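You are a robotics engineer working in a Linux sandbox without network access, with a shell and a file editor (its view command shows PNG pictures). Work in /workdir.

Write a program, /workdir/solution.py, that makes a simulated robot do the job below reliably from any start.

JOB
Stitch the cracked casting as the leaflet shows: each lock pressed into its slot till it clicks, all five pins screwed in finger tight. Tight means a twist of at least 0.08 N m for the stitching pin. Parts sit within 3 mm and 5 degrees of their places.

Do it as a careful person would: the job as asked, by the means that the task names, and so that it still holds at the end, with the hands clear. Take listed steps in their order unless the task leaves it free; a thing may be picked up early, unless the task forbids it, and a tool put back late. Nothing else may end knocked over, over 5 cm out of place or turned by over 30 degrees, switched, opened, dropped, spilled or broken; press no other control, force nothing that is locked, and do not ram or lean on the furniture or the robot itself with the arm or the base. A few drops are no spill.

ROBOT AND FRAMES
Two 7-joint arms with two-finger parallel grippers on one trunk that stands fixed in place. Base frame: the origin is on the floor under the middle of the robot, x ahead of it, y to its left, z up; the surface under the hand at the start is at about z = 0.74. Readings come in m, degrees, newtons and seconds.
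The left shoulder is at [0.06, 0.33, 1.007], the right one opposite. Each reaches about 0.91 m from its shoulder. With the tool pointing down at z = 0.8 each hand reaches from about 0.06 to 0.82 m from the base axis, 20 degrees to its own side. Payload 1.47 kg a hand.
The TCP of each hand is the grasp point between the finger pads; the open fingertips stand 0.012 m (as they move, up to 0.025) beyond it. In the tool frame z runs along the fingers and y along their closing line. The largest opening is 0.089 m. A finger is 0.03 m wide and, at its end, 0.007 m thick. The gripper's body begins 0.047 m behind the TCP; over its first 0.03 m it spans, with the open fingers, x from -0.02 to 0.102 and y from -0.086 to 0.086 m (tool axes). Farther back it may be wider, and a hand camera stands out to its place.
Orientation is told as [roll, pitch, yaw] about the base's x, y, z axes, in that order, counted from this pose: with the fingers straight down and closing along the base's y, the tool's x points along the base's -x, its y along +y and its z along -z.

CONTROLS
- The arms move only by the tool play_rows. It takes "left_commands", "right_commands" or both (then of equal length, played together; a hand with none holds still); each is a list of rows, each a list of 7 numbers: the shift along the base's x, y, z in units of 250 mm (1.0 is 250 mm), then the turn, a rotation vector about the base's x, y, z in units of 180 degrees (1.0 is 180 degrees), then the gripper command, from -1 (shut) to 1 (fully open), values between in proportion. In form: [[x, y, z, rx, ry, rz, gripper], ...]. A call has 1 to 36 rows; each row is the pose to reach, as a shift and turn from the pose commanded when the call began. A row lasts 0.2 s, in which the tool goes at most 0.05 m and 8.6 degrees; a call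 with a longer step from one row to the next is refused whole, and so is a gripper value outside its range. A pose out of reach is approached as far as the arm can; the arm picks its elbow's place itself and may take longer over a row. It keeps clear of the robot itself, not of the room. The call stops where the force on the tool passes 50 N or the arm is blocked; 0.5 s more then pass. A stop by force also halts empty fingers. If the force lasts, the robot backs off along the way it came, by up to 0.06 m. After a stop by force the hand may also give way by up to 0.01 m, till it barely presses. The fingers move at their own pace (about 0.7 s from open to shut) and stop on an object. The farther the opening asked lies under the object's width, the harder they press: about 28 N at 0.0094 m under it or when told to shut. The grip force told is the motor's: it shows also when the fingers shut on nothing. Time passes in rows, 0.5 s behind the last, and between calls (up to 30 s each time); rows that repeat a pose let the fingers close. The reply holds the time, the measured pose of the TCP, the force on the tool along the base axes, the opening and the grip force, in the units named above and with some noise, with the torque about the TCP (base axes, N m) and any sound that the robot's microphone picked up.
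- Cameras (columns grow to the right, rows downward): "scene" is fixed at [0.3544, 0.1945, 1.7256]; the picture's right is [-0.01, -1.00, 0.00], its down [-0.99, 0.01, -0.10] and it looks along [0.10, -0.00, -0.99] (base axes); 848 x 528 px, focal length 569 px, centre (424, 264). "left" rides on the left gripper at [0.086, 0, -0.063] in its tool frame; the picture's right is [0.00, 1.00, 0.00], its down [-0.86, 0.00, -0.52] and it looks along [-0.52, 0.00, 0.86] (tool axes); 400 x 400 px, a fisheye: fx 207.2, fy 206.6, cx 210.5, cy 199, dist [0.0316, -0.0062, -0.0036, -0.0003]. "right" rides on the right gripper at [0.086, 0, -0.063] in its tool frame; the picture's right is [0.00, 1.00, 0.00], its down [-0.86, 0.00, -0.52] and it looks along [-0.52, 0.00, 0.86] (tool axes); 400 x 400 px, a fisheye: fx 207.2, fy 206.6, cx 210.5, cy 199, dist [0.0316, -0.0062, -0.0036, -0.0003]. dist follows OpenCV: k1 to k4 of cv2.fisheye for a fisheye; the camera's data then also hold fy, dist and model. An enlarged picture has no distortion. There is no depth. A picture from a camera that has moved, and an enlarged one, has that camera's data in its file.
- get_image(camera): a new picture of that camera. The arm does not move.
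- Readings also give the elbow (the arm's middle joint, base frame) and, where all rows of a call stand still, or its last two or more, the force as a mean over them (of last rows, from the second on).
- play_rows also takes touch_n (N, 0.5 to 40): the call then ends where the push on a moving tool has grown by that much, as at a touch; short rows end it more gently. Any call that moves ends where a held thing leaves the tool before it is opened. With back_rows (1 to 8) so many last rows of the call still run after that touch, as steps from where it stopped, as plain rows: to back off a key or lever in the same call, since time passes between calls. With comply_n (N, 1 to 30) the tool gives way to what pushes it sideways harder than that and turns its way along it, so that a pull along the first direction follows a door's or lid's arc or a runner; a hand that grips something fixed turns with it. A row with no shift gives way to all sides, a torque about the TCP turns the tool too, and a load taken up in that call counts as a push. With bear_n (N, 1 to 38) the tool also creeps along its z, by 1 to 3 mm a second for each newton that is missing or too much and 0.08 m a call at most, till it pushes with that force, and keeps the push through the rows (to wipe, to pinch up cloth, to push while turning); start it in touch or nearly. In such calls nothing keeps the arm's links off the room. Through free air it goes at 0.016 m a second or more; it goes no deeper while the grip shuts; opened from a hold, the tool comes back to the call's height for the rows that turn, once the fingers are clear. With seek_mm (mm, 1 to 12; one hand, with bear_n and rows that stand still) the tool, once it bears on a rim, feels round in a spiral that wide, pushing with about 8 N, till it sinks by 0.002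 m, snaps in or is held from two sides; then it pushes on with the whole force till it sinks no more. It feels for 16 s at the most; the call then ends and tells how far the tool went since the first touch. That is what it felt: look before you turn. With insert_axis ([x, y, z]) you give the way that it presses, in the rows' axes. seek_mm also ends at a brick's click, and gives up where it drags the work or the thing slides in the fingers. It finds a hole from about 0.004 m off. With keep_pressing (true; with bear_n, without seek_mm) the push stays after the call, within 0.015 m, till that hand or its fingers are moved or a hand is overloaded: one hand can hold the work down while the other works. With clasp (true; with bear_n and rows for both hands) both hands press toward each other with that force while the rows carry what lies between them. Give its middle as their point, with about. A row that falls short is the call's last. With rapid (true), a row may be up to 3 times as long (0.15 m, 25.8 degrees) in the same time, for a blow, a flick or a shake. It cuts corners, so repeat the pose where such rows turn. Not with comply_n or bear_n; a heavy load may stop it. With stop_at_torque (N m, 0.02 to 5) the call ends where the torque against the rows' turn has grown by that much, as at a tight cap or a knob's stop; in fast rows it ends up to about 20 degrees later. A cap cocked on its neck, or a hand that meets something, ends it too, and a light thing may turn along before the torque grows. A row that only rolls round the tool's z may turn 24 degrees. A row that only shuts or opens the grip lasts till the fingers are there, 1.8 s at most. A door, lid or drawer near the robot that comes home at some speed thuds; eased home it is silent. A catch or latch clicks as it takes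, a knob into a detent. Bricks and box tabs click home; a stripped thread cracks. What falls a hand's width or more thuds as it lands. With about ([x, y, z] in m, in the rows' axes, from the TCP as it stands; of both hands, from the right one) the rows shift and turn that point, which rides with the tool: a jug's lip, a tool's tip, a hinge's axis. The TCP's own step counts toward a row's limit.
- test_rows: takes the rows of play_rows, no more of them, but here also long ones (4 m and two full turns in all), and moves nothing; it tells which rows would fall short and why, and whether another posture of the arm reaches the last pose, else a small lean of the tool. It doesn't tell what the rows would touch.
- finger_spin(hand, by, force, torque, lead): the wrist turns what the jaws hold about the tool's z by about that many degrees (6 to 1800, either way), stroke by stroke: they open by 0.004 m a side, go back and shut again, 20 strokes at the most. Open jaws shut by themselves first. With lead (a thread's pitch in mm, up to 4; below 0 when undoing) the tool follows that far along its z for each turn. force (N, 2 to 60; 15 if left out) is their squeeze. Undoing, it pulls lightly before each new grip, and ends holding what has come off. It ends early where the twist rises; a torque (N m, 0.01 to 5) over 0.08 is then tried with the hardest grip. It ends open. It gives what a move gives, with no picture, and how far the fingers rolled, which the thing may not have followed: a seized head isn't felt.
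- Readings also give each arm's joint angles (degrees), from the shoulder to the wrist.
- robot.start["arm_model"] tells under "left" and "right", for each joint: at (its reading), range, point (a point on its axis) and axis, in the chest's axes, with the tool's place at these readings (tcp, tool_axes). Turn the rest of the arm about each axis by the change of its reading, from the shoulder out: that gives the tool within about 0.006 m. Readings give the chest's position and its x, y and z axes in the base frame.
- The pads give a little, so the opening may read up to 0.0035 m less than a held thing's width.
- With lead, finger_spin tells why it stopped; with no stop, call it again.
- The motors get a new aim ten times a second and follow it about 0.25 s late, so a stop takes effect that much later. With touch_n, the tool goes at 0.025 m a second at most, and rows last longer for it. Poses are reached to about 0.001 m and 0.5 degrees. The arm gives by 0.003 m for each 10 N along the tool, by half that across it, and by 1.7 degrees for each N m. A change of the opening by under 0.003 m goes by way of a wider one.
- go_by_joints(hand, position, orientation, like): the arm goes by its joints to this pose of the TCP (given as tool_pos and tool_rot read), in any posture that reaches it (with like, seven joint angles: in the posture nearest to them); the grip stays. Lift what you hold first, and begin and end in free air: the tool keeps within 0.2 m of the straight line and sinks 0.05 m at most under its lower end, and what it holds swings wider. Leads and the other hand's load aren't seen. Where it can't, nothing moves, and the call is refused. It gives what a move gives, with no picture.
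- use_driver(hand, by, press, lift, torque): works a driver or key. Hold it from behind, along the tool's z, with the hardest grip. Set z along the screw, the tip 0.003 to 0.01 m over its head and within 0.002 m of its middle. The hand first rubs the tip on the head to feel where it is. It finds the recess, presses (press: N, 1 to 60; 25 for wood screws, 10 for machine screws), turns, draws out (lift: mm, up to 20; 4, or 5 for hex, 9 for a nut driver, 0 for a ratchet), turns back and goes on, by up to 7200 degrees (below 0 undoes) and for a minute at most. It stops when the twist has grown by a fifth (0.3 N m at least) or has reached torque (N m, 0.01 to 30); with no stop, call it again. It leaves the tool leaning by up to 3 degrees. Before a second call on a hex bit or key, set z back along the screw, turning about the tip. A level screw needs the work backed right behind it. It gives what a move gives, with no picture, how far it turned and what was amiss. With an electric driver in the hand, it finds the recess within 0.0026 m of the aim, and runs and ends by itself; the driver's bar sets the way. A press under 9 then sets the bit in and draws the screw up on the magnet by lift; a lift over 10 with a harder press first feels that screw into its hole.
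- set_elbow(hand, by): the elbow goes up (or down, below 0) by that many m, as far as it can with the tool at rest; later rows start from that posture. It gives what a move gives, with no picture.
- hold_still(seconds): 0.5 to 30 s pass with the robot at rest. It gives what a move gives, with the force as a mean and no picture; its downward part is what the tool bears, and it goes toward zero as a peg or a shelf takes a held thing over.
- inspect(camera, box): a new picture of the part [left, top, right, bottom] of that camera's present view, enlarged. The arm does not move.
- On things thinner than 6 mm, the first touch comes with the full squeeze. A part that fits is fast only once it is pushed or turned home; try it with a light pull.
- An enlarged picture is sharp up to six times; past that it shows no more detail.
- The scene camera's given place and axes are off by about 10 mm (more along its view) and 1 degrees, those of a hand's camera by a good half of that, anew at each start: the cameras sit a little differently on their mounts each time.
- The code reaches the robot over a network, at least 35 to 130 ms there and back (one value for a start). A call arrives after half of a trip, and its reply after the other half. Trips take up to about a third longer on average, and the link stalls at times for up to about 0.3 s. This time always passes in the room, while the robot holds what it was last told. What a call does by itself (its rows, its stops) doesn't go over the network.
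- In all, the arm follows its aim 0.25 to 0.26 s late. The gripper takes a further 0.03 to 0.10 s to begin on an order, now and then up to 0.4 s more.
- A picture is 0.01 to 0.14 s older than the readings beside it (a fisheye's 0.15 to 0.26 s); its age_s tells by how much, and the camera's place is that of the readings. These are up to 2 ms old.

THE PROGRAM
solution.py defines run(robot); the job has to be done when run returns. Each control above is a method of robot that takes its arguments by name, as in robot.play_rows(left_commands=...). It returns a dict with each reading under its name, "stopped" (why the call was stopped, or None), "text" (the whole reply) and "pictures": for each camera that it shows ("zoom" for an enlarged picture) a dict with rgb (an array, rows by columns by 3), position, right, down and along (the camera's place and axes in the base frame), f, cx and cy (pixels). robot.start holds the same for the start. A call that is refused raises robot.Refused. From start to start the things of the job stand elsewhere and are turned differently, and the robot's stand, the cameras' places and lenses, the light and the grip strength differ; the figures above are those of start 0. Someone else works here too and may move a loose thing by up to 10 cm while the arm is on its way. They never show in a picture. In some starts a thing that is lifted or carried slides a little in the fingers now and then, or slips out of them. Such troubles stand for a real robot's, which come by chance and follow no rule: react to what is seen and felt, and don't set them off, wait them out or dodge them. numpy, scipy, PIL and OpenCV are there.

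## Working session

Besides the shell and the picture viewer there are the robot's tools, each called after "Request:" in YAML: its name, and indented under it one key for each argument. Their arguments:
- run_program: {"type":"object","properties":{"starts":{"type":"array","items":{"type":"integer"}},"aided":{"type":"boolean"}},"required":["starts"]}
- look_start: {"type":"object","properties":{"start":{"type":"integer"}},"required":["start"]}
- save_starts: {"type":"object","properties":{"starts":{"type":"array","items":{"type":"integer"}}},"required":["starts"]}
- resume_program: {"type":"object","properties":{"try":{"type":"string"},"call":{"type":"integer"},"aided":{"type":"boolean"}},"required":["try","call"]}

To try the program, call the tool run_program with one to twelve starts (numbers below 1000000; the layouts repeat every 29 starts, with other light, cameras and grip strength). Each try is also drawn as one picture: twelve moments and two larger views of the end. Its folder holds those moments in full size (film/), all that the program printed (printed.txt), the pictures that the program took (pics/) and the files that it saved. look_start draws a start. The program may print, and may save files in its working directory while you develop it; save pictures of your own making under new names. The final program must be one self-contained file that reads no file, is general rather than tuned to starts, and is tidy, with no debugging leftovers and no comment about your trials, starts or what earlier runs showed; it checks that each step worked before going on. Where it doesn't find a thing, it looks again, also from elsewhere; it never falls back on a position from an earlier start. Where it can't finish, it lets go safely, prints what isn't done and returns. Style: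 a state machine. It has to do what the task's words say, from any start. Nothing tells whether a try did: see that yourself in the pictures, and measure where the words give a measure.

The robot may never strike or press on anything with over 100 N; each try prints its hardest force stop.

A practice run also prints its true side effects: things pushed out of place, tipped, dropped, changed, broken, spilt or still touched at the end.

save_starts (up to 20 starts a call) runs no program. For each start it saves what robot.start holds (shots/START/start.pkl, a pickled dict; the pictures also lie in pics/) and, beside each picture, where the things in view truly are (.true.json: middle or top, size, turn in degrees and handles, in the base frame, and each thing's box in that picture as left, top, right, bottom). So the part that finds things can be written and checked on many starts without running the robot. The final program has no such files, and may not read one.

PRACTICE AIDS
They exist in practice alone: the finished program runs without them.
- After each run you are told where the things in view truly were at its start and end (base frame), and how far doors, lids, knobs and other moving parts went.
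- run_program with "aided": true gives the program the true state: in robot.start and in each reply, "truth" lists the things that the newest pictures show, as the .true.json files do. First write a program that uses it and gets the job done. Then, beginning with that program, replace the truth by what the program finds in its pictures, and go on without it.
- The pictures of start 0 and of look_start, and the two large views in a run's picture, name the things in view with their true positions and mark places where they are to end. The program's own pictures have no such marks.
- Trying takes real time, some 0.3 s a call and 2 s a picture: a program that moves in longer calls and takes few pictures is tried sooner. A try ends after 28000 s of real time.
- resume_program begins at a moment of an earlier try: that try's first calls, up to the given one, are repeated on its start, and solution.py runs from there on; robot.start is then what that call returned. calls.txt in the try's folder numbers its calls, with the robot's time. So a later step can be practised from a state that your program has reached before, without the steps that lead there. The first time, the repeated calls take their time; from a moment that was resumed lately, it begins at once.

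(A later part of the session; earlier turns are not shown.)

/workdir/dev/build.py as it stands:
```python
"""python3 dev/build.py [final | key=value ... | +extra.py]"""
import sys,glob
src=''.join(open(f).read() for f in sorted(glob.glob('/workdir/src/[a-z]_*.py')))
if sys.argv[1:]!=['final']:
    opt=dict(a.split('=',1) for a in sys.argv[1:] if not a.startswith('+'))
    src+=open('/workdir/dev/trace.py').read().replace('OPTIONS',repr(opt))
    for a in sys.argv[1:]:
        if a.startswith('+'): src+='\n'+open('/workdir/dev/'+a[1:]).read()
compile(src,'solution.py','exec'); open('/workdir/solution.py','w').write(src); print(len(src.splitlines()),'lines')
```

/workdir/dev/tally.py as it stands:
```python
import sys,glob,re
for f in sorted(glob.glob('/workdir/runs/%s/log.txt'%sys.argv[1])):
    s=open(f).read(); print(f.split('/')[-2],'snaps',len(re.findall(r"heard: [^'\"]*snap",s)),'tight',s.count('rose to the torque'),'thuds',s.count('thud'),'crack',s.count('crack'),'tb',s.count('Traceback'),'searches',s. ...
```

```bash
cd /workdir; python3 dev/tally.py '020*'; grep locate_seated runs/020_start62/log.txt | tail -6 | cut -c1-120; n=$(grep -n "not fast yet" runs/020_start58/log.txt | cut -d: -f1); sed -n "$((n-72)),$((n+3))p" runs/020_start58/log.txt | grep -v "play_ 1  " | cut -c1-300
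```

```text
020_start58 snaps 6 tight 5 thuds 0 crack 0 tb 0 searches 4 set 1 t  1060.0 
020_start60 snaps 6 tight 5 thuds 0 crack 0 tb 0 searches 2 set 0 t  1059.6 
020_start62 snaps 6 tight 5 thuds 0 crack 0 tb 0 searches 2 set 0 t   858.4 
020_start64 snaps 6 tight 5 thuds 0 crack 0 tb 0 searches 1 set 0 t   959.7 
020_start65 snaps 6 tight 5 thuds 0 crack 0 tb 0 searches 1 set 0 t   850.7 
020_start66 snaps 6 tight 5 thuds 0 crack 0 tb 0 searches 1 set 0 t   892.6 
020_start67 snaps 6 tight 5 thuds 0 crack 0 tb 0 searches 5 set 2 t  1039.5 
020_start68 snaps 6 tight 5 thuds 0 crack 0 tb 0 searches 1 set 0 t   961.3 
020_start69 snaps 6 tight 5 thuds 0 crack 0 tb 0 searches 2 set 0 t   923.5 
020_start70 snaps 6 tight 5 thuds 0 crack 0 tb 0 searches 4 set 1 t   959.0 
020_start71 snaps 6 tight 5 thuds 0 crack 0 tb 0 searches 2 set 0 t   884.5 
020_start81 snaps 6 tight 5 thuds 0 crack 0 tb 0 searches 1 set 0 t   874.2 
  312.6    locate_seated ('short lock (0.5380 0.0570 0.7652|0.0 0.0 -0.1) like 0.85 sup 0.96', '') 0.1s
  420.7    locate_seated ('pin (0.5249 0.2040 0.7829|0.0 0.0 -17.9) like 0.63 sup 1.00', '') 0.2s
  531.1    locate_seated ('pin (0.5283 0.1618 0.7829|0.0 0.0 39.1) like 0.61 sup 0.97', '') 0.3s
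  637.3    locate_seated ('pin (0.5370 0.1199 0.7831|0.0 0.0 39.3) like 0.63 sup 1.00', '') 0.3s
  744.1    locate_seated ('pin (0.5418 0.0780 0.7827|0.0 0.0 19.9) like 0.54 sup 1.00', '') 0.3s
  853.8    locate_seated ('pin (0.5359 0.0360 0.7830|0.0 0.0 21.2) like 0.65 sup 0.97', '') 0.2s
  556.2    348 l play_ 14 {'stop_at_torque': 0.06} [0.5747, 0.2542, 0.8071] [0.0, 0.4, 8.1] w 0.0128 F [-2.2, 0.6, 0.6] Mz 0.0 j7 -141/-164 
  560.9    350 l play_ 15  [0.5746, 0.2545, 0.8058] [0.0, 0.1, -51.7] w 0.0241 F [-0.1, 0.1, 0.4] Mz 0.0 j7 135/137 
  565.4    352 l play_ 14 {'stop_at_torque': 0.06} [0.5749, 0.2544, 0.8049] [-0.2, 0.3, 7.9] w 0.013 F [-0.7, -2.3, 2.8] Mz 0.0 j7 -141/-164 
  570.2    354 l play_ 15  [0.5752, 0.2548, 0.8077] [-0.4, -0.1, -51.9] w 0.0239 F [-0.6, 0.8, 0.4] Mz 0.02 j7 134/136 
  574.7    356 l play_ 14 {'stop_at_torque': 0.06} [0.5748, 0.2544, 0.8062] [-0.2, -0.1, 8.8] w 0.0131 F [-0.3, -1.1, -0.3] Mz 0.0 j7 -140/-163 
  579.4    358 l play_ 15  [0.5743, 0.2538, 0.8044] [0.1, 0.0, -50.8] w 0.0238 F [0.5, -0.8, -0.7] Mz -0.01 j7 136/138 
  582.4    360 l play_ 14 {'stop_at_torque': 0.06} [0.5753, 0.2543, 0.8038] [-0.1, 0.3, -169.9] w 0.013 F [-0.7, 1.8, 0.8] Mz -0.11 j7 25/19 ['stopped in row 7 (left hand): the torque grew by the amount asked; the commanded pose is now the measured one']
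  594.4    362 l finge  {'by': 360, 'lead': 1.5, 'torque': 0.15} [0.5753, 0.2542, 0.8037] [-0.1, 0.3, 178.0] w 0.0201 F [0.3, -0.1, 0.5] Mz 0.01 j7 14/6 ['fingers rolled: 2.0', 'strokes: 2', 'stopped: the twist at the wrist rose to the torque asked for']
  596.7    364 l play_ 3  [0.5752, 0.2542, 0.8578] [0.0, 0.4, 178.0] w 0.0261 F [-0.7, -0.4, 0.0] Mz -0.02 j7 12/6 
  596.7 == VERIFY left call 364 done 6
  597.8    365 l hold_   [0.5755, 0.2542, 0.8577] [-0.1, 0.3, 178.0] w 0.0261 F [0.3, 0.0, 0.4] Mz 0.01 j7 12/6 
  597.8    look 61 call 366 [0.575 0.254 0.778]
  597.8    refit_casting ([-0.47, -0.1, 0.0], np.float64(-0.18)) 0.1s
  597.8    locate_seated ('pin (0.5749 0.2544 0.7828|0.0 0.0 -0.7) like 0.51 sup 0.96', '') 0.3s
  597.8 == CHOOSE left call 366 done 7
  597.8    grip left pin (0.4116 0.1120 0.7709|0.0 0.0 38.8) like 0.89 sup 1.00 cost 3.4 width 0.0125 open 0.029 pitch 0 bank 0 held [ 0.   0.  20.9] cpu 5.6
  597.8 == EXAMINE left call 366 done 7
  605.9    368 l play_ 6  [0.4078, 0.1132, 0.8557] [-0.1, -0.1, 159.0] w 0.0281 F [-0.2, 0.3, 0.1] Mz 0.01 j7 10/11 
  607.0    369 l hold_   [0.4087, 0.1132, 0.8556] [0.0, -0.2, 159.0] w 0.0281 F [0.1, -0.2, 0.7] Mz 0.01 j7 10/11 
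  608.1    370 l hold_   [0.4087, 0.1132, 0.8556] [0.0, -0.2, 159.0] w 0.0281 F [-0.3, 0.1, -0.4] Mz -0.02 j7 10/11 
  608.1    look 62 call 371 [0.412 0.112 0.759]
  608.1    locate ('pin (0.4114 0.1115 0.7708|0.0 0.0 38.4) like 0.93 sup 1.00', '') 0.2s
  608.1    grip left pin (0.4114 0.1115 0.7708|0.0 0.0 38.4) like 0.93 sup 1.00 cost 3.1 width 0.0125 open 0.029 pitch 0 bank 0 held [ 0.   0.  20.9] cpu 1.8
  608.1 == PICK left call 371 done 7
  613.4    372 l play_ 14 {'touch_n': 6} [0.4136, 0.1096, 0.7943] [-0.1, 0.1, 158.2] w 0.0281 F [0.0, 0.7, -1.0] Mz 0.03 j7 16/10 
  616.7    375 l play_ 4  [0.4116, 0.1136, 0.8548] [-0.1, 0.1, 158.2] w 0.013 F [-0.2, -0.5, -0.2] Mz 0.01 j7 9/10 
  616.7 == CARRY left call 375 done 7
  619.3    377 l play_ 9  [0.5775, 0.2101, 0.836] [0.2, 0.1, -139.8] w 0.013 F [0.3, 0.3, -0.7] Mz -0.02 j7 58/53 
  619.3    place pin 2 cost 2.1 (0.5778 0.2124 0.8121|180.0 0.0 39.9)
  619.3 == ALIGN left call 377 done 7
  620.5    378 l hold_   [0.5774, 0.2102, 0.8363] [0.3, 0.1, -139.9] w 0.013 F [0.1, -0.6, -0.6] Mz 0.01 j7 58/53 
  620.5    look 63 call 379 [0.578 0.21  0.794]
  620.5    locate_held ('pin (0.5773 0.2100 0.8065|-1.3 1.1 87.6) like 0.34 sup 0.87', 'moved', [-0.2, -0.1, 9.7], [-1.3, 0.2, 12.5], '') 1.0s
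  620.5    refit_casting ([0.02, -0.12, 0.0], np.float64(-0.08)) 0.1s
  620.5    place pin 2 cost 1.8 (0.5775 0.2128 0.8218|-180.0 0.0 52.2)
  620.5 == INSERT left call 379 done 7
  622.8    380 l play_ 2 {'touch_n': 5} [0.5775, 0.2125, 0.8293] [-0.2, -0.2, -127.8] w 0.013 F [0.8, 0.2, -0.2] Mz 0.03 j7 70/65 
  625.6    381 l play_ 11 {'touch_n': 9} [0.5785, 0.2129, 0.8217] [-0.1, -0.3, -127.9] w 0.013 F [-0.4, -0.9, 3.2] Mz -0.02 j7 70/65 
  625.6 == SCREW left call 381 done 7
  628.4    382 l play_ 11 {'stop_at_torque': 0.06} [0.5773, 0.2123, 0.8206] [-0.2, 0.0, -3.0] w 0.013 F [-2.1, -2.1, 2.4] Mz 0.06 j7 -145/-170 
  633.5    384 l play_ 15  [0.5783, 0.2139, 0.8192] [-0.1, -0.2, -62.5] w 0.0239 F [0.3, 0.4, 1.0] Mz 0.0 j7 130/130 
  637.8    386 l play_ 13 {'stop_at_torque': 0.06} [0.5769, 0.2123, 0.8179] [0.0, 0.0, 1.5] w 0.0129 F [-5.5, -1.8, 1.1] Mz 0.05 j7 -140/-166 
  642.8    388 l play_ 15  [0.5811, 0.2133, 0.8196] [0.2, 0.0, -57.8] w 0.024 F [-0.2, -0.5, 0.2] Mz -0.03 j7 135/135 
  648.2    390 l play_ 14 {'stop_at_torque': 0.06} [0.579, 0.2122, 0.8182] [0.3, 0.0, 1.9] w 0.0132 F [1.2, -2.6, 0.2] Mz -0.01 j7 -140/-165 
  653.6    392 l play_ 15  [0.5788, 0.2137, 0.819] [-0.3, -0.3, -58.1] w 0.0242 F [0.1, -0.1, 0.4] Mz -0.01 j7 135/134 
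  656.5    394 l play_ 14 {'stop_at_torque': 0.06} [0.5798, 0.2116, 0.8205] [-0.3, 0.0, -161.0] w 0.0001 F [0.2, 0.3, 0.1] Mz 0.0 j7 39/32 ['stopped in row 7 (left hand): the held thing left the tool; the commanded pose is now the measured one']
  659.9    396 l finge  {'by': 360, 'lead': 1.5, 'torque': 0.15} [0.5798, 0.2116, 0.8205] [-0.3, 0.0, -161.0] w 0.0001 F [-0.5, 0.4, 0.1] Mz 0.01 j7 39/32 ['fingers rolled: 0.0', 'strokes: 0', 'stopped: the jaws are shut, and hold nothing']
  662.1    398 l play_ 3  [0.5804, 0.2123, 0.8756] [-0.3, 0.0, -161.0] w 0.026 F [0.0, 0.3, -0.1] Mz -0.03 j7 37/32 
  662.1 == VERIFY left call 398 done 7
  663.2    399 l hold_   [0.5807, 0.2121, 0.8755] [-0.3, 0.0, -161.0] w 0.026 F [-0.1, 0.3, 0.2] Mz 0.0 j7 37/32 
  663.2    look 64 call 400 [0.578 0.212 0.778]
  663.2    refit_casting ([0.34, 0.1, 0.0], np.float64(0.05)) 0.1s
  663.2    locate_seated ('pin (0.5781 0.2123 0.7879|0.0 0.0 27.4) like 0.44 sup 0.99', '') 0.3s
  663.2 !!! VERIFY: pin 2 is not fast yet, 4.9 mm over its place
  663.2 == RECOVER left call 400 done 7
  663.2 == CHOOSE left call 400 done 7
  663.2 == REGRIP left call 400 done 7
```

View /workdir/runs/020_start62/film.png

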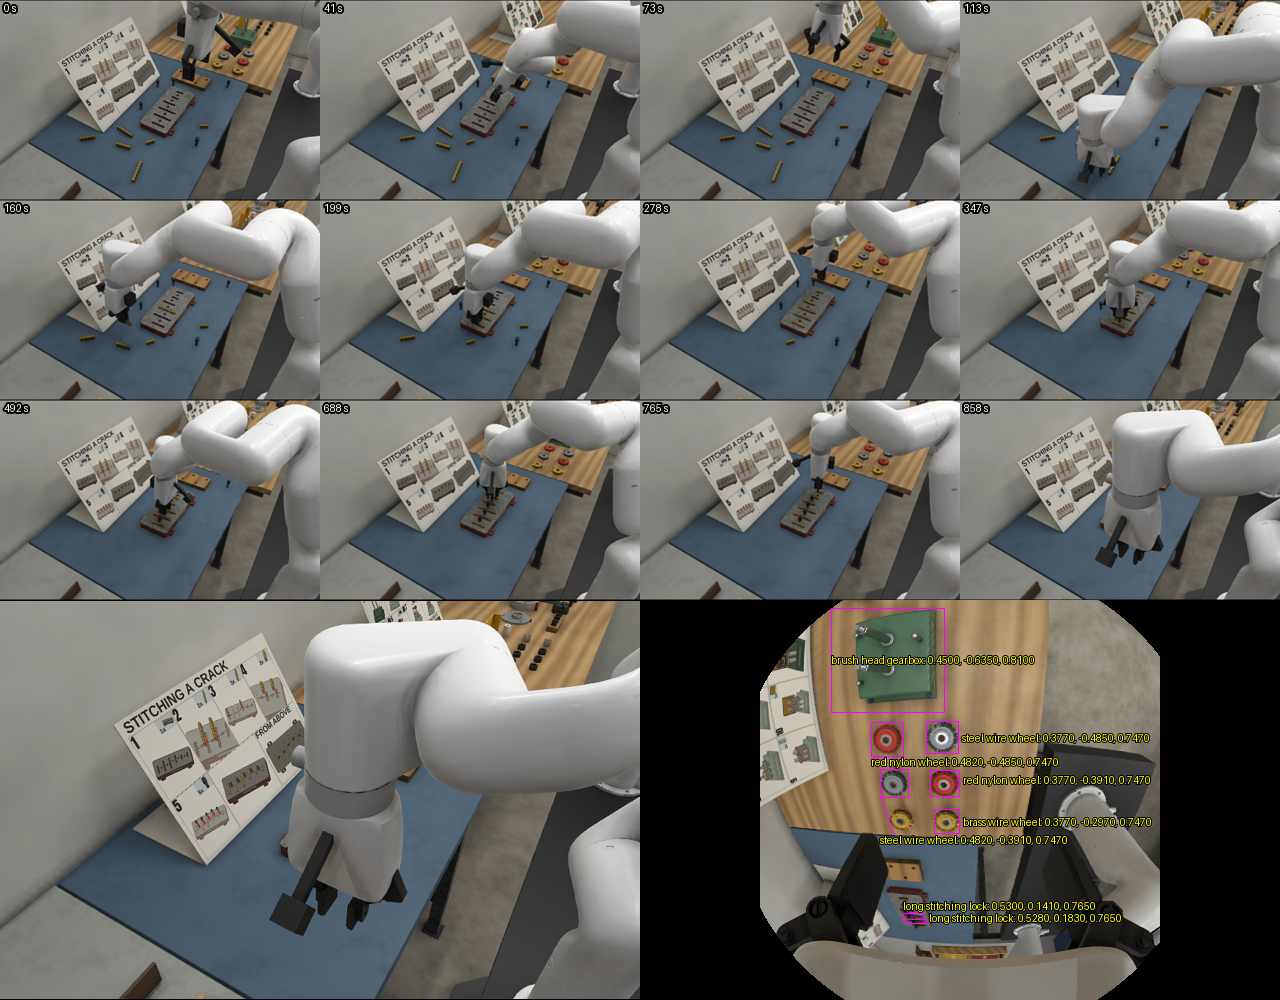

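```bash
cd /workdir && python3 dev/build.py final && wc -l solution.py && python3 dev/lint.py; ls; ls src
```

```text
2057 lines
2057 solution.py
layer? layer_gold_edge
layer? layer_steel_edge
undefined set()
dev
pics
runs
shots
solution.py
src
start0
v
a_head.py
b_geom.py
c_view.py
d_casting.py
e_parts.py
f_bench.py
g_hand.py
h_plan.py
i_job.py
```

```bash
cd /workdir && sed -n 1,700p solution.py
```

```text
"""Stitch a cracked casting: press in six locks, then screw in five pins finger tight.

Everything is found with the hand cameras, which are first calibrated on the casting.
Lengths are in metres and angles in degrees; a pose is a 4 x 4 matrix in the base frame.
"""
import math
from collections import Counter, namedtuple
from enum import Enum, auto
from functools import lru_cache
from itertools import compress, product

import cv2
import numpy as np
from scipy import ndimage
from scipy.optimize import least_squares
from scipy.spatial.transform import Rotation

TABLE = 0.74
SHOULDER = (0.06, 0.33, 1.007)
ARM_LENGTH, WRIST_BACK, WRIST_OFFSET = 0.649, 0.247, 0.076
ROLL_LIMIT = 165.0  # of the last joint
PLAIN_POSTURE = [0, -20, 0, 130, 0, 70, 0]  # joint angles with the elbow up and the wrist bent down
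ARM_GIVE = (0.00015, 0.00015, 0.0003)  # m per N with the tool upright
ROW_SHIFT, ROW_TURN, ROW_ROLL, ROWS_MAX = 0.043, 7.5, 23.0, 36
OPENING_MAX, FINGER_HALF_WIDTH = 0.089, 0.015
HOVER = 0.065  # how far over a grip the hand looks at a part

# The casting's frame lies in the middle of its top, with x along the slots.
CASTING_HEIGHT = 0.026
PLATE_HALF = (0.058, 0.130)
LUGS_HALF = (0.072, 0.105, 0.005)
SLOTS = ((7, -0.004, 0.063), (7, -0.002, 0.021), (5, -0.011, 0.105),  # lobes, x, y in the leaflet's order
         (5, 0.011, -0.021), (3, 0.006, -0.063), (3, 0.004, -0.105))
HOLES = ((-0.007, 0.084), (-0.004, 0.042), (0.005, 0.0), (0.010, -0.042), (0.004, -0.084))
SLOT_RADIUS, SLOT_DEPTH = 0.0053, 0.009
HOLE_RADIUS, HOLE_MOUTH = 0.0048, 0.005  # a pin drops so far before its thread takes

LOBE_RADIUS, LOBE_PITCH, WEB_HALF, LOCK_HEIGHT = 0.005, 0.011, 0.002, 0.016
LEAD_IN = 0.001  # the height of the narrower step along a lock's bottom
PIN_TIP = 0.031  # from the middle of a pin's head to its tip
HEAD_HALF, HEAD_FLATS = 0.0075, 0.0125
THREAD_PITCH, THREAD_TRAVEL = 0.0015, 0.009
TIGHT_TORQUE = 0.15  # N m: well over the 0.08 asked for, and still within what fingers pass on
TROUBLES_MAX = 50

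MAT_BLUE = 0.17  # (blue - red) / (blue + red) of the mat
RACK_HALF = (0.084, 0.040, 0.009)
LEAFLET_SLOPE, LEAFLET_FACE, LEAFLET_HALF_WIDTH = 65.0, 0.30, 0.21


# ---------------------------------------------------------------------------- geometry

UP = np.array([0.0, 0.0, 1.0])
TOOL_DOWN = np.diag([-1.0, 1.0, -1.0])


def turn(vector):
    """Rotation matrix of a rotation vector in degrees."""
    return Rotation.from_rotvec(vector, degrees=True).as_matrix()


def turn_between(start, end):
    """Rotation vector (base axes, degrees) that takes one pose's axes to another's."""
    return Rotation.from_matrix(end[:3, :3] @ start[:3, :3].T).as_rotvec(degrees=True)


def pose(position, axes=np.eye(3)):
    result = np.eye(4)
    result[:3, :3], result[:3, 3] = axes, position
    return result


def inverse(frame):
    return pose(-frame[:3, 3] @ frame[:3, :3], frame[:3, :3].T)


def shifted(frame, shift):
    return pose(frame[:3, 3] + shift, frame[:3, :3])


def moved(frame, change):
    """The pose after a shift (change[:3]) and a turn (change[3:]) in base axes."""
    return pose(frame[:3, 3] + change[:3], turn(change[3:6]) @ frame[:3, :3])


def nudged(frame, change):
    """The pose after a shift (change[:3]) and a turn (change[3:]) in its own axes."""
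    return frame @ pose(change[:3], turn(change[3:6]))


def apply(frame, points):
    return np.asarray(points) @ frame[:3, :3].T + frame[:3, 3]


def unit(vector):
    return vector / np.maximum(np.linalg.norm(vector, axis=-1, keepdims=True), 1e-12)


def distance(a, b):
    """Distance between the origins of two poses."""
    return float(np.linalg.norm(a[:3, 3] - b[:3, 3]))


def heading(vector):
    return math.degrees(math.atan2(vector[1], vector[0]))


def wrap(angle, period=360.0):
    return (angle + period / 2) % period - period / 2


def angle_between(a, b):
    return math.degrees(math.acos(np.clip(unit(a) @ unit(b), -1, 1)))


def tool_axes(yaw, pitch=0.0, bank=0.0):
    """Tool axes. A pitch above 0 lifts the camera's side; the bank is the slope of the closing line."""
    return Rotation.from_euler("yxz", [pitch, bank, yaw], degrees=True).as_matrix() @ TOOL_DOWN


def tool_yaw(tool):
    return heading(tool[:3, 1]) - 90.0


def tool_lean(tool):
    return angle_between(tool[:3, 2], -UP)


def ring(radius, z, count=24, x=0.0, phase=0.0):
    a = np.radians(phase + np.arange(count) * 360.0 / count)
    return np.c_[x + radius * np.cos(a), radius * np.sin(a), np.full(count, z)]


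def corners(xs, ys, zs):
    return np.array(list(product(xs, ys, zs)), float)


def grid(radius, step):
    """Level offsets that fill a disc."""
    steps = np.arange(-int(radius / step), int(radius / step) + 1) * step
    offsets = corners(steps, steps, [0.0])
    return offsets[np.linalg.norm(offsets, axis=1) <= radius]


class Box(namedtuple("Box", "frame half")):
    def distances(self, points):
        """Distance of each point from the box, below 0 inside it."""
        beyond = np.abs((points - self.frame[:3, 3]) @ self.frame[:3, :3]) - self.half
        return np.linalg.norm(np.maximum(beyond, 0), axis=-1) + np.minimum(beyond.max(-1), 0)

    @property
    def top(self):
        return self.frame[2, 3] + np.abs(self.frame[2, :3]) @ self.half

    def spans(self, points, margin=0.0):
        """Whether each point lies over or under this level box."""
        return np.all(np.abs((points - self.frame[:3, 3]) @ self.frame[:3, :2]) < np.add(self.half[:2], margin), -1)


# ---------------------------------------------------------------------------- shapes

def fingertip(opening):
    """How far the fingertips stand beyond the TCP."""
    return float(np.interp(opening, [0, 0.03, 0.045, 0.06, 0.075, 0.089],
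                           [0.0245, 0.0243, 0.023, 0.0208, 0.0168, 0.012]))


def taper(front, back, spacing):
    """Points on the skin of a block between two rectangles, each given as (xs, ys, z)."""
    ends = np.array([corners(xs, ys, [z]).reshape(2, 2, 3) for xs, ys, z in (front, back)])
    for axis in range(3):
        count = math.ceil(np.linalg.norm(np.diff(ends, axis=axis), axis=-1).max() / spacing) + 1
        ends = np.linspace(ends.take(0, axis), ends.take(1, axis), count, axis=axis)
    skin = np.ones(ends.shape[:3], bool)
    skin[1:-1, 1:-1, 1:-1] = False
    return ends[skin]


@lru_cache(maxsize=None)
def gripper_pieces(opening_mm):
    """The gripper as convex pieces (tool axes): those of the fingers, and those behind them."""
    inner, tip = opening_mm / 2000, fingertip(opening_mm / 1000)
    knuckle_y = np.interp(opening_mm, [0, 12, 30, 60, 89], [0.052, 0.057, 0.065, 0.077, 0.086])
    knuckle_z = np.interp(opening_mm, [0, 12, 30, 60, 89], [-0.032, -0.035, -0.042, -0.051, -0.064])
    pad, plate, link = (-FINGER_HALF_WIDTH, FINGER_HALF_WIDTH), (-0.011, 0.011), (-0.014, 0.014)
    finger = [taper((pad, (inner, inner + 0.007), tip), (pad, (inner, inner + 0.007), tip - 0.045), 0.004),
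              taper((plate, (inner + 0.007, inner + 0.014), tip - 0.011),
                    (plate, (inner + 0.007, inner + 0.014), tip - 0.045), 0.007)]
    linkage = [taper((link, (inner + 0.002, inner + 0.020), tip - 0.036),
                     (link, (min(inner, 0.03), knuckle_y), knuckle_z), 0.009),
               taper((link, (0.03, knuckle_y), knuckle_z), (link, (0.03, 0.05), -0.095), 0.012)]
    body = [taper(((-0.025, 0.025), (-0.05, 0.05), -0.044), ((-0.038, 0.038), (-0.047, 0.047), -0.145), 0.013),
            taper(((-0.058, -0.03), (-0.022, 0.022), -0.076), ((-0.058, -0.03), (-0.022, 0.022), -0.12), 0.013),
            taper(((0.073, 0.098), (-0.014, 0.014), -0.063), ((0.06, 0.108), (-0.014, 0.014), -0.09), 0.012),
            taper(((-0.045, 0.045), (-0.045, 0.045), -0.145), ((-0.06, 0.06), (-0.06, 0.06), -0.30), 0.03)]
    return finger + [p * [1, -1, 1] for p in finger], body + linkage + [p * [1, -1, 1] for p in linkage]


class Shape:
    """A kind of part: its convex pieces, the rim of its bright top if any, and the ways it can come to rest."""

    def __init__(self, name, pieces, top_rim, upright, toppled):
        self.name, self.pieces, self.top_rim = name, pieces, top_rim
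        self.colour = "steel" if name == "pin" else "gold"
        self.skin = np.vstack(pieces)
        self.upright = upright
        self.rests = upright + toppled
        low, high = self.skin.min(0), self.skin.max(0)
        self.middle, self.half = (low + high) / 2, (high - low) / 2
        self.foot, self.radius = np.array([0, 0, low[2]]), float(np.linalg.norm(self.half))

    def rest_height(self, axes):
        """Height of the origin over the surface that the part rests on."""
        return -float((self.skin @ axes[2]).min())

    def box(self, frame):
        return Box(frame @ pose(self.middle), self.half)


def lobe_places(lobes):
    return (np.arange(lobes) - (lobes - 1) / 2) * LOBE_PITCH


def lobed_rim(lobes, radius, centre):
    """Points on the level rim of a row of lobes, beside their outward directions."""
    around, rim = ring(1.0, 0.0, 36), []
    for i, offset in enumerate(lobe_places(lobes)):
        ends = ((i == 0) & (around[:, 0] < 0.5)) | ((i == lobes - 1) & (around[:, 0] > -0.5))
        outward = around[(np.abs(around[:, 1]) > 0.62) | ends]
        rim.append(np.c_[np.add(centre, [offset, 0, 0]) + radius * outward, outward])
    return np.vstack(rim)


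def lock_shape(name, lobes):
    """A lock, with its origin in its middle and x along it."""
    xs, top = lobe_places(lobes), LOCK_HEIGHT / 2
    profile = ((LOBE_RADIUS - LEAD_IN / 2, -top), (LOBE_RADIUS, LEAD_IN - top), (LOBE_RADIUS, top))
    pieces = [np.vstack([ring(radius, z, 20, x) for radius, z in profile]) for x in xs]
    pieces.append(corners(xs[[0, -1]], (-WEB_HALF, WEB_HALF), (-top, top)))
    upright = [turn([0, 0, yaw]) for yaw in range(0, 180, 10)]
    toppled = [axes @ turn([90, 0, 0]) for axes in upright]
    return Shape(name, pieces, lobed_rim(lobes, LOBE_RADIUS, [0, 0, top]), upright, toppled)


def pin_shape():
    """A pin, with its origin in the middle of its head, z towards its top and y across two flats."""
    corner = HEAD_FLATS / math.sqrt(3)
    profiles = ([(0.004, 0.0), (0.0044, 0.001), (0.005, 0.0187), (0.0029, 0.0203)], [(0.0029, 0.02), (0.0029, 0.024)])
    pieces = [np.vstack([ring(radius, z - PIN_TIP, 20) for radius, z in profile]) for profile in profiles]
    pieces.append(np.vstack([ring(corner, -HEAD_HALF, 6), ring(corner, HEAD_HALF, 6)]))
    toppled = [turn([0, 0, yaw]) @ turn([lean, 0, 0])
               for lean, step in ((30, 30), (58, 20), (90, 15)) for yaw in range(0, 360, step)]
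    return Shape("pin", pieces, None, [np.eye(3)], toppled)


LOCKS = {7: lock_shape("long lock", 7), 5: lock_shape("medium lock", 5), 3: lock_shape("short lock", 3)}
PIN = pin_shape()


class Seat(namedtuple("Seat", "name shape x y")):
    """A slot or a hole of the casting."""

    @property
    def rim(self):
        lobes, radius = (1, HOLE_RADIUS) if self.shape is PIN else (len(self.shape.pieces) - 1, SLOT_RADIUS)
        return lobed_rim(lobes, radius, [self.x, self.y, 0])

    @property
    def depth(self):
        """How deep a part goes in before it has to be pressed or screwed."""
        return HOLE_MOUTH if self.shape is PIN else SLOT_DEPTH

    @property
    def home_depth(self):
        return self.depth + THREAD_TRAVEL * (self.shape is PIN)

    def frame(self, casting, depth):
        """The pose of its part when that is so deep in it."""
        return casting @ pose([self.x, self.y, self.shape.rest_height(np.eye(3)) - depth])


SEATS = ([Seat(f"{LOCKS[lobes].name} {i % 2 + 1}", LOCKS[lobes], x, y) for i, (lobes, x, y) in enumerate(SLOTS)]
         + [Seat(f"pin {i + 1}", PIN, x, y) for i, (x, y) in enumerate(HOLES)])


# ---------------------------------------------------------------------------- pictures

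def background(image, size):
    """An image less all that is smaller than size (pixels)."""
    step = max(size // 8, 1)
    coarse = ndimage.median_filter(image[step // 2::step, step // 2::step], 2 * size // step + 1, mode="mirror")
    return cv2.resize(coarse, image.shape[::-1])


class Lens:
    """What is known of a hand's camera: its pose on the tool, the doubt in that, and its colour balance."""

    def __init__(self, picture, tool):
        axes = Rotation.from_matrix(np.c_[picture["right"], picture["down"], picture["along"]]).as_matrix()
        self.given = self.mount = inverse(tool) @ pose(picture["position"], axes)
        self.doubt, self.gains, self.calibrated = 0.012, np.ones(3), False


class View:
    """A picture of a hand's camera, taken with the tool at this pose and the fingers this far apart."""

    def __init__(self, picture, lens, tool, opening):
        self.picture, self.lens, self.tool, self.opening = picture, lens, tool, opening
        self.focal = np.array([picture["f"], picture.get("fy", picture["f"])], float)
        self.centre = np.array([picture["cx"], picture["cy"]], float) - 0.5
        self.dist = picture.get("dist")
        self.cache = {}

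    @property
    def camera(self):
        return self.tool @ self.lens.mount

    @property
    def part_width(self):
        """An odd number of pixels that is more than any part on the table is wide."""
        return 2 * round(0.012 * self.focal[0] / (self.camera[2, 3] - TABLE)) + 1

    def project(self, points, camera=None):
        camera = self.camera if camera is None else camera
        local = (np.asarray(points) - camera[:3, 3]) @ camera[:3, :3]
        if self.dist is None:
            return local[..., :2] / np.maximum(local[..., 2:], 1e-3) * self.focal + self.centre
        off_axis = np.hypot(local[..., :1], local[..., 1:2]) + 1e-12
        theta = np.minimum(np.arctan2(off_axis, local[..., 2:]), 1.5)
        return local[..., :2] * (self.bend(theta) / off_axis) * self.focal + self.centre

    def bend(self, theta):
        return theta * np.polyval([*self.dist[::-1], 1.0], theta * theta)

    def scale(self, point):
        """Pixels per metre at a point."""
        return self.focal[0] / np.linalg.norm(point - self.camera[:3, 3])

    def sample(self, image, pixels):
        """The image's values at these pixels, 0 outside it."""
        spots = np.asarray(pixels, np.float32).reshape(-1, 2)
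        padded = np.resize(spots, (math.ceil(max(len(spots), 1) / 1024), 1024, 2))
        return cv2.remap(image, padded, None, cv2.INTER_LINEAR).ravel()[:len(spots)].reshape(pixels.shape[:-1])

    def cover(self, pieces, frame):
        """Mask of the pixels that convex pieces cover."""
        mask, camera = np.zeros(self.picture["rgb"].shape[:2], np.uint8), self.camera
        for piece in pieces:
            points = apply(frame, piece)
            points = points[(points - camera[:3, 3]) @ camera[:3, 2] > 0.01]
            if len(points) > 2:
                hull = cv2.convexHull((16 * self.project(points)).round().astype(np.int32))
                cv2.fillConvexPoly(mask, hull, 1, shift=4)
< truncated lines 354-420 >
... light = brightest / (around + 1)
        neutral = np.minimum(blue + 0.10, 0.09 - self.layer("red")) / 0.04
        dark = ((0.5 if self.dist is None else 0.62) - light) / 0.1
        grey = np.minimum((unlike - 0.32 * MAT_BLUE) / 0.03, (0.85 - light) / 0.1)
        return self.evidence(np.minimum(np.maximum(dark, grey), neutral))

    def evidence(self, likeness):
        """Only the bare mat rules a part out in full: any other thing might hide it."""
        return np.clip(likeness, -0.75 - 0.25 * self.layer("mat"), 1) * self.layer("clear")


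class Outline(namedtuple("Outline", "view points normals where layer least")):
    """Points of a model's outline (model axes) near the place where, with their outward normals in one view."""

    def edges(self, pixels, reach):
        """Offset along each normal to the best edge within reach (pixels), and its weight."""
        step = max(0.5, reach / 12)
        span, count = math.ceil(max(1.0, step) / step), math.ceil(reach / step)
        offsets = np.arange(-count - span - 1, count + span + 2) * step
        spots = np.clip(pixels[:, None] + offsets[:, None] * self.normals[:, None],
                        0, np.array(self.view.layer("clear").shape[::-1]) - 1)
        profile = self.view.sample(self.view.layer(self.layer), spots)
        drop, offsets = profile[:, :-2 * span] - profile[:, 2 * span:], offsets[span + 1:-span - 1]
        before, middle, after = drop[:, :-2], drop[:, 1:-1], drop[:, 2:]
        peak = (middle >= before) & (middle > after) & (middle > 0)
        merit = np.where(peak, middle * np.exp(-0.5 * (offsets / reach) ** 2), 0)
        rows, best = np.arange(len(pixels)), merit.argmax(1)
        a, b, c = before[rows, best], middle[rows, best], after[rows, best]
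        found = offsets[best] + step * 0.5 * (a - c) / np.minimum(a - 2 * b + c, -1e-9)
        weight = np.clip(b / self.least - 0.5, 0, 1) * (merit[rows, best] > 0)
        return np.where(weight > 0, found, 0.0), weight


def rim_outline(view, frame, rim):
    """Outline of a rim on the top of a thing at this pose."""
    points, outward = np.hsplit(rim, 2)
    pixels = view.project(apply(frame, points))
    along = view.project(apply(frame, points + 1e-4 * np.cross(UP, outward))) - pixels
    normals = unit(np.c_[-along[:, 1], along[:, 0]])
    seen = view.sample(view.layer("clear"), pixels) > 0.9
    return Outline(view, points[seen], normals[seen], frame[:3, 3], "slot_edge", 0.08)


def silhouette(view, shape, frame, above=-1.0):
    """Outline of a part at this pose, as far as it is higher than above."""
    hulls = []
    for piece in shape.pieces:
        pixels = view.project(apply(frame, piece))
        order = cv2.convexHull(pixels.astype(np.float32), returnPoints=False)[:, 0]
        sides = np.roll(pixels[order], -1, 0) - pixels[order]
        hulls.append((piece[order], pixels[order], sides, unit(np.c_[sides[:, 1], -sides[:, 0]])))
    gap = max(0.0006 * view.scale(frame[:3, 3]), 0.7)
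    points, normals = [], []
    for i, (vertices, pixels, sides, outward) in enumerate(hulls):
        run = np.r_[0, np.cumsum(np.linalg.norm(sides, axis=1))]
        at = np.arange(gap / 2, run[-1], gap)
        side = np.searchsorted(run, at, "right") - 1
        share = ((at - run[side]) / (run[side + 1] - run[side]))[:, None]
        spots = pixels[side] + share * sides[side]
        on_model = vertices[side] + share * (np.roll(vertices, -1, 0) - vertices)[side]
        keep = (view.sample(view.layer("clear"), spots) > 0.9) & (apply(frame, on_model)[:, 2] > above)
        for j, (_, other, _, other_outward) in enumerate(hulls):
            if j != i:
                keep &= (spots @ other_outward.T - np.sum(other * other_outward, 1)).max(1) > 0.3
        points.append(on_model[keep])
        normals.append(outward[side][keep])
    if shape.top_rim is not None and frame[2, 2] > 0.7:
        top = rim_outline(view, frame, shape.top_rim)
        points.append(top.points)
        normals.append(top.normals)
    return Outline(view, np.vstack(points), np.vstack(normals), frame[:3, 3], shape.colour + "_edge", 0.06)


def fit_edges(outlines_of, pixels_of, spread, reaches, start=None):
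    """Fit parameters so that model outlines lie on the pictures' edges, looking ever less far for them.

    spread is how far from 0 each parameter is believed to be (0 holds it). Returns the
    parameters and, for each outline, the share of its points that lie on an edge.
    """
    spread = np.array(spread, float)
    values, free = np.zeros(len(spread)) if start is None else np.array(start), np.flatnonzero(spread)
    for reach in reaches:
        slopes, gaps, weights = [], [], []
        for outline in outlines_of(values):
            if len(outline.points) >= 8:
                pixels, scale = pixels_of(values, outline), outline.view.scale(outline.where)
                offsets, weight = outline.edges(pixels, max(reach * scale, 1.5))
                trials = [values + 0.01 * spread * (np.arange(len(spread)) == i) for i in free]
                slopes.append(np.array([np.sum((pixels_of(trial, outline) - pixels) * outline.normals, 1)
                                        for trial in trials]).T / (0.01 * scale))
                gaps.append(offsets / scale)
                weights.append(weight)
        if not slopes:
            break
        slopes, gaps, weights = np.vstack(slopes), np.concatenate(gaps), np.concatenate(weights)
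        step = np.zeros(len(free))
        for softness in (1.0, 0.5, 0.25, 0.15, 0.15):
            trust = weights / (1 + ((gaps - slopes @ step) / (softness * reach)) ** 2) / (0.6 * reach) ** 2
            step = np.linalg.solve(slopes.T @ (slopes * trust[:, None]) + np.eye(len(free)),
                                   slopes.T @ (gaps * trust) - values[free] / spread[free])
        values[free] += step * spread[free]
    support = []
    for outline in outlines_of(values):
        if len(outline.points) < 8:
            support.append(0.0)
            continue
        tolerance = max(0.0004 * outline.view.scale(outline.where), 0.7)
        offsets, weight = outline.edges(pixels_of(values, outline), 3 * tolerance)
        support.append(float(np.mean(weight * (np.abs(offsets) < tolerance))))
    return values, support


# ---------------------------------------------------------------------------- finding the casting

def level_grid(centre, radius, step):
    """Square grid of points on a level plane, with x growing along its columns and y along its rows."""
    steps = np.arange(-round(radius / step), round(radius / step) + 1) * step
    return centre + np.stack([*np.meshgrid(steps, steps), np.zeros((len(steps), len(steps)))], -1)


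@lru_cache(maxsize=None)
def casting_template(yaw, step):
    """The pattern of slots and holes from above, and the mask of the plate round it."""
    points = level_grid(np.zeros(3), 0.14, step) @ turn([0, 0, yaw])
    centres = [(x + offset, y) for lobes, x, y in SLOTS for offset in lobe_places(lobes)] + list(HOLES)
    nearest = np.linalg.norm(points[:, :, None, :2] - np.array(centres), axis=-1).min(-1)
    pattern = np.clip((SLOT_RADIUS - nearest) / step + 0.5, 0, 1)
    plate = np.all(np.abs(points[..., :2]) < np.array(PLATE_HALF) - 0.005, -1)
    return np.float32(pattern), np.uint8(plate)


def match_casting(view, centre, radius, yaws, step):
    """Where the casting seems to be in one view, at the height of centre, and how well it matches."""
    points = level_grid(centre, radius + 0.14, step)
    warmth = np.clip(np.maximum(view.layer("red") - 0.03, -0.1 - view.layer("blue")), 0, 0.22)
    picture = view.sample(warmth * view.layer("clear"), view.project(points))
    picture[::2, ::2] += 0.01
    best = (-1.0, None)
    for yaw in yaws:
        pattern, plate = casting_template(round(yaw), step)
        scores = np.nan_to_num(cv2.matchTemplate(picture, pattern, cv2.TM_CCOEFF_NORMED, mask=plate), posinf=0)
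        _, score, _, (column, row) = cv2.minMaxLoc(scores)
        if score > best[0]:
            best = (score, pose(points[row + len(plate) // 2, column + len(plate) // 2], turn([0, 0, round(yaw)])))
    return best


def match_casting_near(view, casting, radius):
    """As match_casting, for a camera whose height is in doubt, near an expected pose."""
    yaws = heading(casting[:3, 0]) + np.arange(-4, 5, 2)
    return max((match_casting(view, casting[:3, 3] + UP * rise, radius, yaws, 0.002)
                for rise in np.arange(-0.018, 0.02, 0.006)), key=lambda match: match[0])


def balance_colours(lens, views, castings):
    """Set the camera's gains so that the casting's plate comes out grey."""
    plate = corners(np.linspace(-0.045, 0.045, 10), np.linspace(-0.12, 0.12, 25), [0])
    samples = []
    for view, casting in zip(views, castings):
        pixels = view.project(apply(casting, plate))
        seen = view.sample(view.layer("clear"), pixels) > 0.9
        colours = np.array([view.sample(np.float32(view.picture["rgb"][..., i]), pixels[seen]) for i in range(3)]).T
        samples.append((colours / (colours.mean(1, keepdims=True) + 1))[colours.max(1) < 245])
    if sum(map(len, samples)) > 20:
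        gains = 1 / np.median(np.vstack(samples), 0)
        lens.gains = gains / gains.mean()
    for view in views:
        view.cache.clear()


def casting_marks(view, casting, filled, others=()):
    """Two outlines in the casting's axes: the rims of its empty seats, and the locks in the filled ones.

    others lists shape and pose of further parts that may hide them.
    """
    def merged(outlines, hidden):
        points, normals = np.vstack([o.points for o in outlines]), np.vstack([o.normals for o in outlines])
        hidden = np.float32(cv2.dilate(hidden, np.ones((9, 9), np.uint8)))
        seen = view.sample(hidden, view.project(apply(casting, points))) < 0.1
        return outlines[0]._replace(points=points[seen], normals=normals[seen], where=casting[:3, 3])

    hidden = view.cover([], casting)
    for shape, frame in [*others, *((PIN, seat.frame(casting, seat.depth)) for seat in filled if seat.shape is PIN)]:
        hidden |= view.cover(shape.pieces, frame)
    locks, covered = [], hidden.copy()
    for seat in filled:
        if seat.shape is not PIN:
            frame = seat.frame(casting, seat.depth)
            outline = silhouette(view, seat.shape, frame, casting[2, 3] + 0.0015)
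            locks.append(outline._replace(points=apply(inverse(casting) @ frame, outline.points)))
            covered |= view.cover(seat.shape.pieces, frame)
    rims = [rim_outline(view, casting, seat.rim) for seat in SEATS if seat not in filled]
    return [merged(outlines, mask) for outlines, mask in ((rims, covered), (locks, hidden)) if outlines]


def calibrate(lens, views, casting, casting_doubt, filled=()):
    """Fit the camera's mount and the casting's pose to views of the casting; None if they do not agree."""
    spread = np.r_[[0.008] * 3, [0.8] * 3, casting_doubt, casting_doubt, 0, 0, 0, 200 * casting_doubt]
    matches = [(view, *match_casting_near(view, casting, 0.04)) for view in views]
    matches = [(view, seeming) for view, score, seeming in matches if score > 0.3]
    if len(matches) < 2:
        return None
    marks = corners((-0.03, 0.03), (-0.06, 0.06), [0])
    seen = [view.project(apply(seeming, marks)) for view, seeming in matches]

    def project(values, view, points):
        return view.project(apply(moved(casting, values[6:]), points), view.tool @ nudged(lens.given, values[:6]))

    def misses(shares):
        return np.concatenate([shares] + [(project(shares * spread, view, marks) - pixels).ravel()
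                                          / (0.001 * view.scale(casting[:3, 3]))
                                          for (view, _), pixels in zip(matches, seen)])

    def outlines(values):
        lens.mount = nudged(lens.given, values[:6])
        return [max(casting_marks(view, moved(casting, values[6:]), filled), key=lambda outline: len(outline.points))
                for view, _ in matches]

    before = lens.mount
    values, support = fit_edges(outlines, lambda values, outline: project(values, outline.view, outline.points),
                                spread, (0.004, 0.003, 0.002, 0.002, 0.001, 0.001, 0.0006, 0.0006),
                                least_squares(misses, np.zeros(12), loss="soft_l1").x * spread)
    if sum(share > (0.42 if filled else 0.6) for share in support) < max(2, 0.6 * len(support)):
        lens.mount = before
        return None
    lens.doubt, lens.calibrated = 0.0008, True
    balance_colours(lens, views, [moved(casting, values[6:])] * len(views))
    return moved(casting, values[6:])


def refit_casting(view, casting, filled, others):
    """The casting's pose as this view shows it, near the one expected; None if it is not there."""
    marks = casting_marks(view, casting, filled, others)
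    values, support = fit_edges(lambda values: marks,
                                lambda values, outline: view.project(apply(moved(casting, values), outline.points)),
                                (0.002, 0.002, 0, 0, 0, 0.2), (0.004, 0.003, 0.002, 0.001, 0.0006, 0.0006))
    counts = [len(outline.points) for outline in marks]
    if sum(counts) < 30:
        return casting
    return moved(casting, values) if np.dot(support, counts) > 0.42 * sum(counts) else None


# ---------------------------------------------------------------------------- finding the parts

class Sighting(namedtuple("Sighting", "shape frame area likeness support")):
    """A part's pose, with how much of its colour it explains, how pure that is, and how well its edges fit."""

    @property
    def sure(self):
        return self.likeness > 0.3 and self.support > 0.5

    @property
    def merit(self):
        return self.area * (0.1 + self.support)

    @property
    def middle(self):
        return apply(self.frame, self.shape.middle)

    @property
    def stands_on_mat(self):
        return self.frame[2, 2] > 0.999 and abs(self.middle[2] - self.shape.half[2] - TABLE) < 0.0015

    def topped(self, direction):
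        """This sighting of a lock, turned over if its top does not point that way: the outline is the same."""
        over = nudged(self.frame, [0, 0, 0, 180, 0, 0])
        return self if self.frame[:3, 2] @ direction > 0 else self._replace(frame=over)


def judge(shape, frame, views, evidence, support):
    """The sighting of a part at this pose; evidence holds a likeness image for each view."""
    total = covered = 0.0
    for view, likeness in zip(views, evidence):
        mask = view.cover(shape.pieces, frame) * view.layer("clear")
        total += float(np.sum(mask * likeness)) / view.focal.prod()
        covered += float(mask.sum()) / view.focal.prod()
    support = [share for share in support if share > 0] or [0.0]
    return Sighting(shape, frame, total, total / max(covered, 1e-4), float(np.mean(support)))


def fit_part(shape, frame, views, spread, yaw=0.0, above=-1.0):
```

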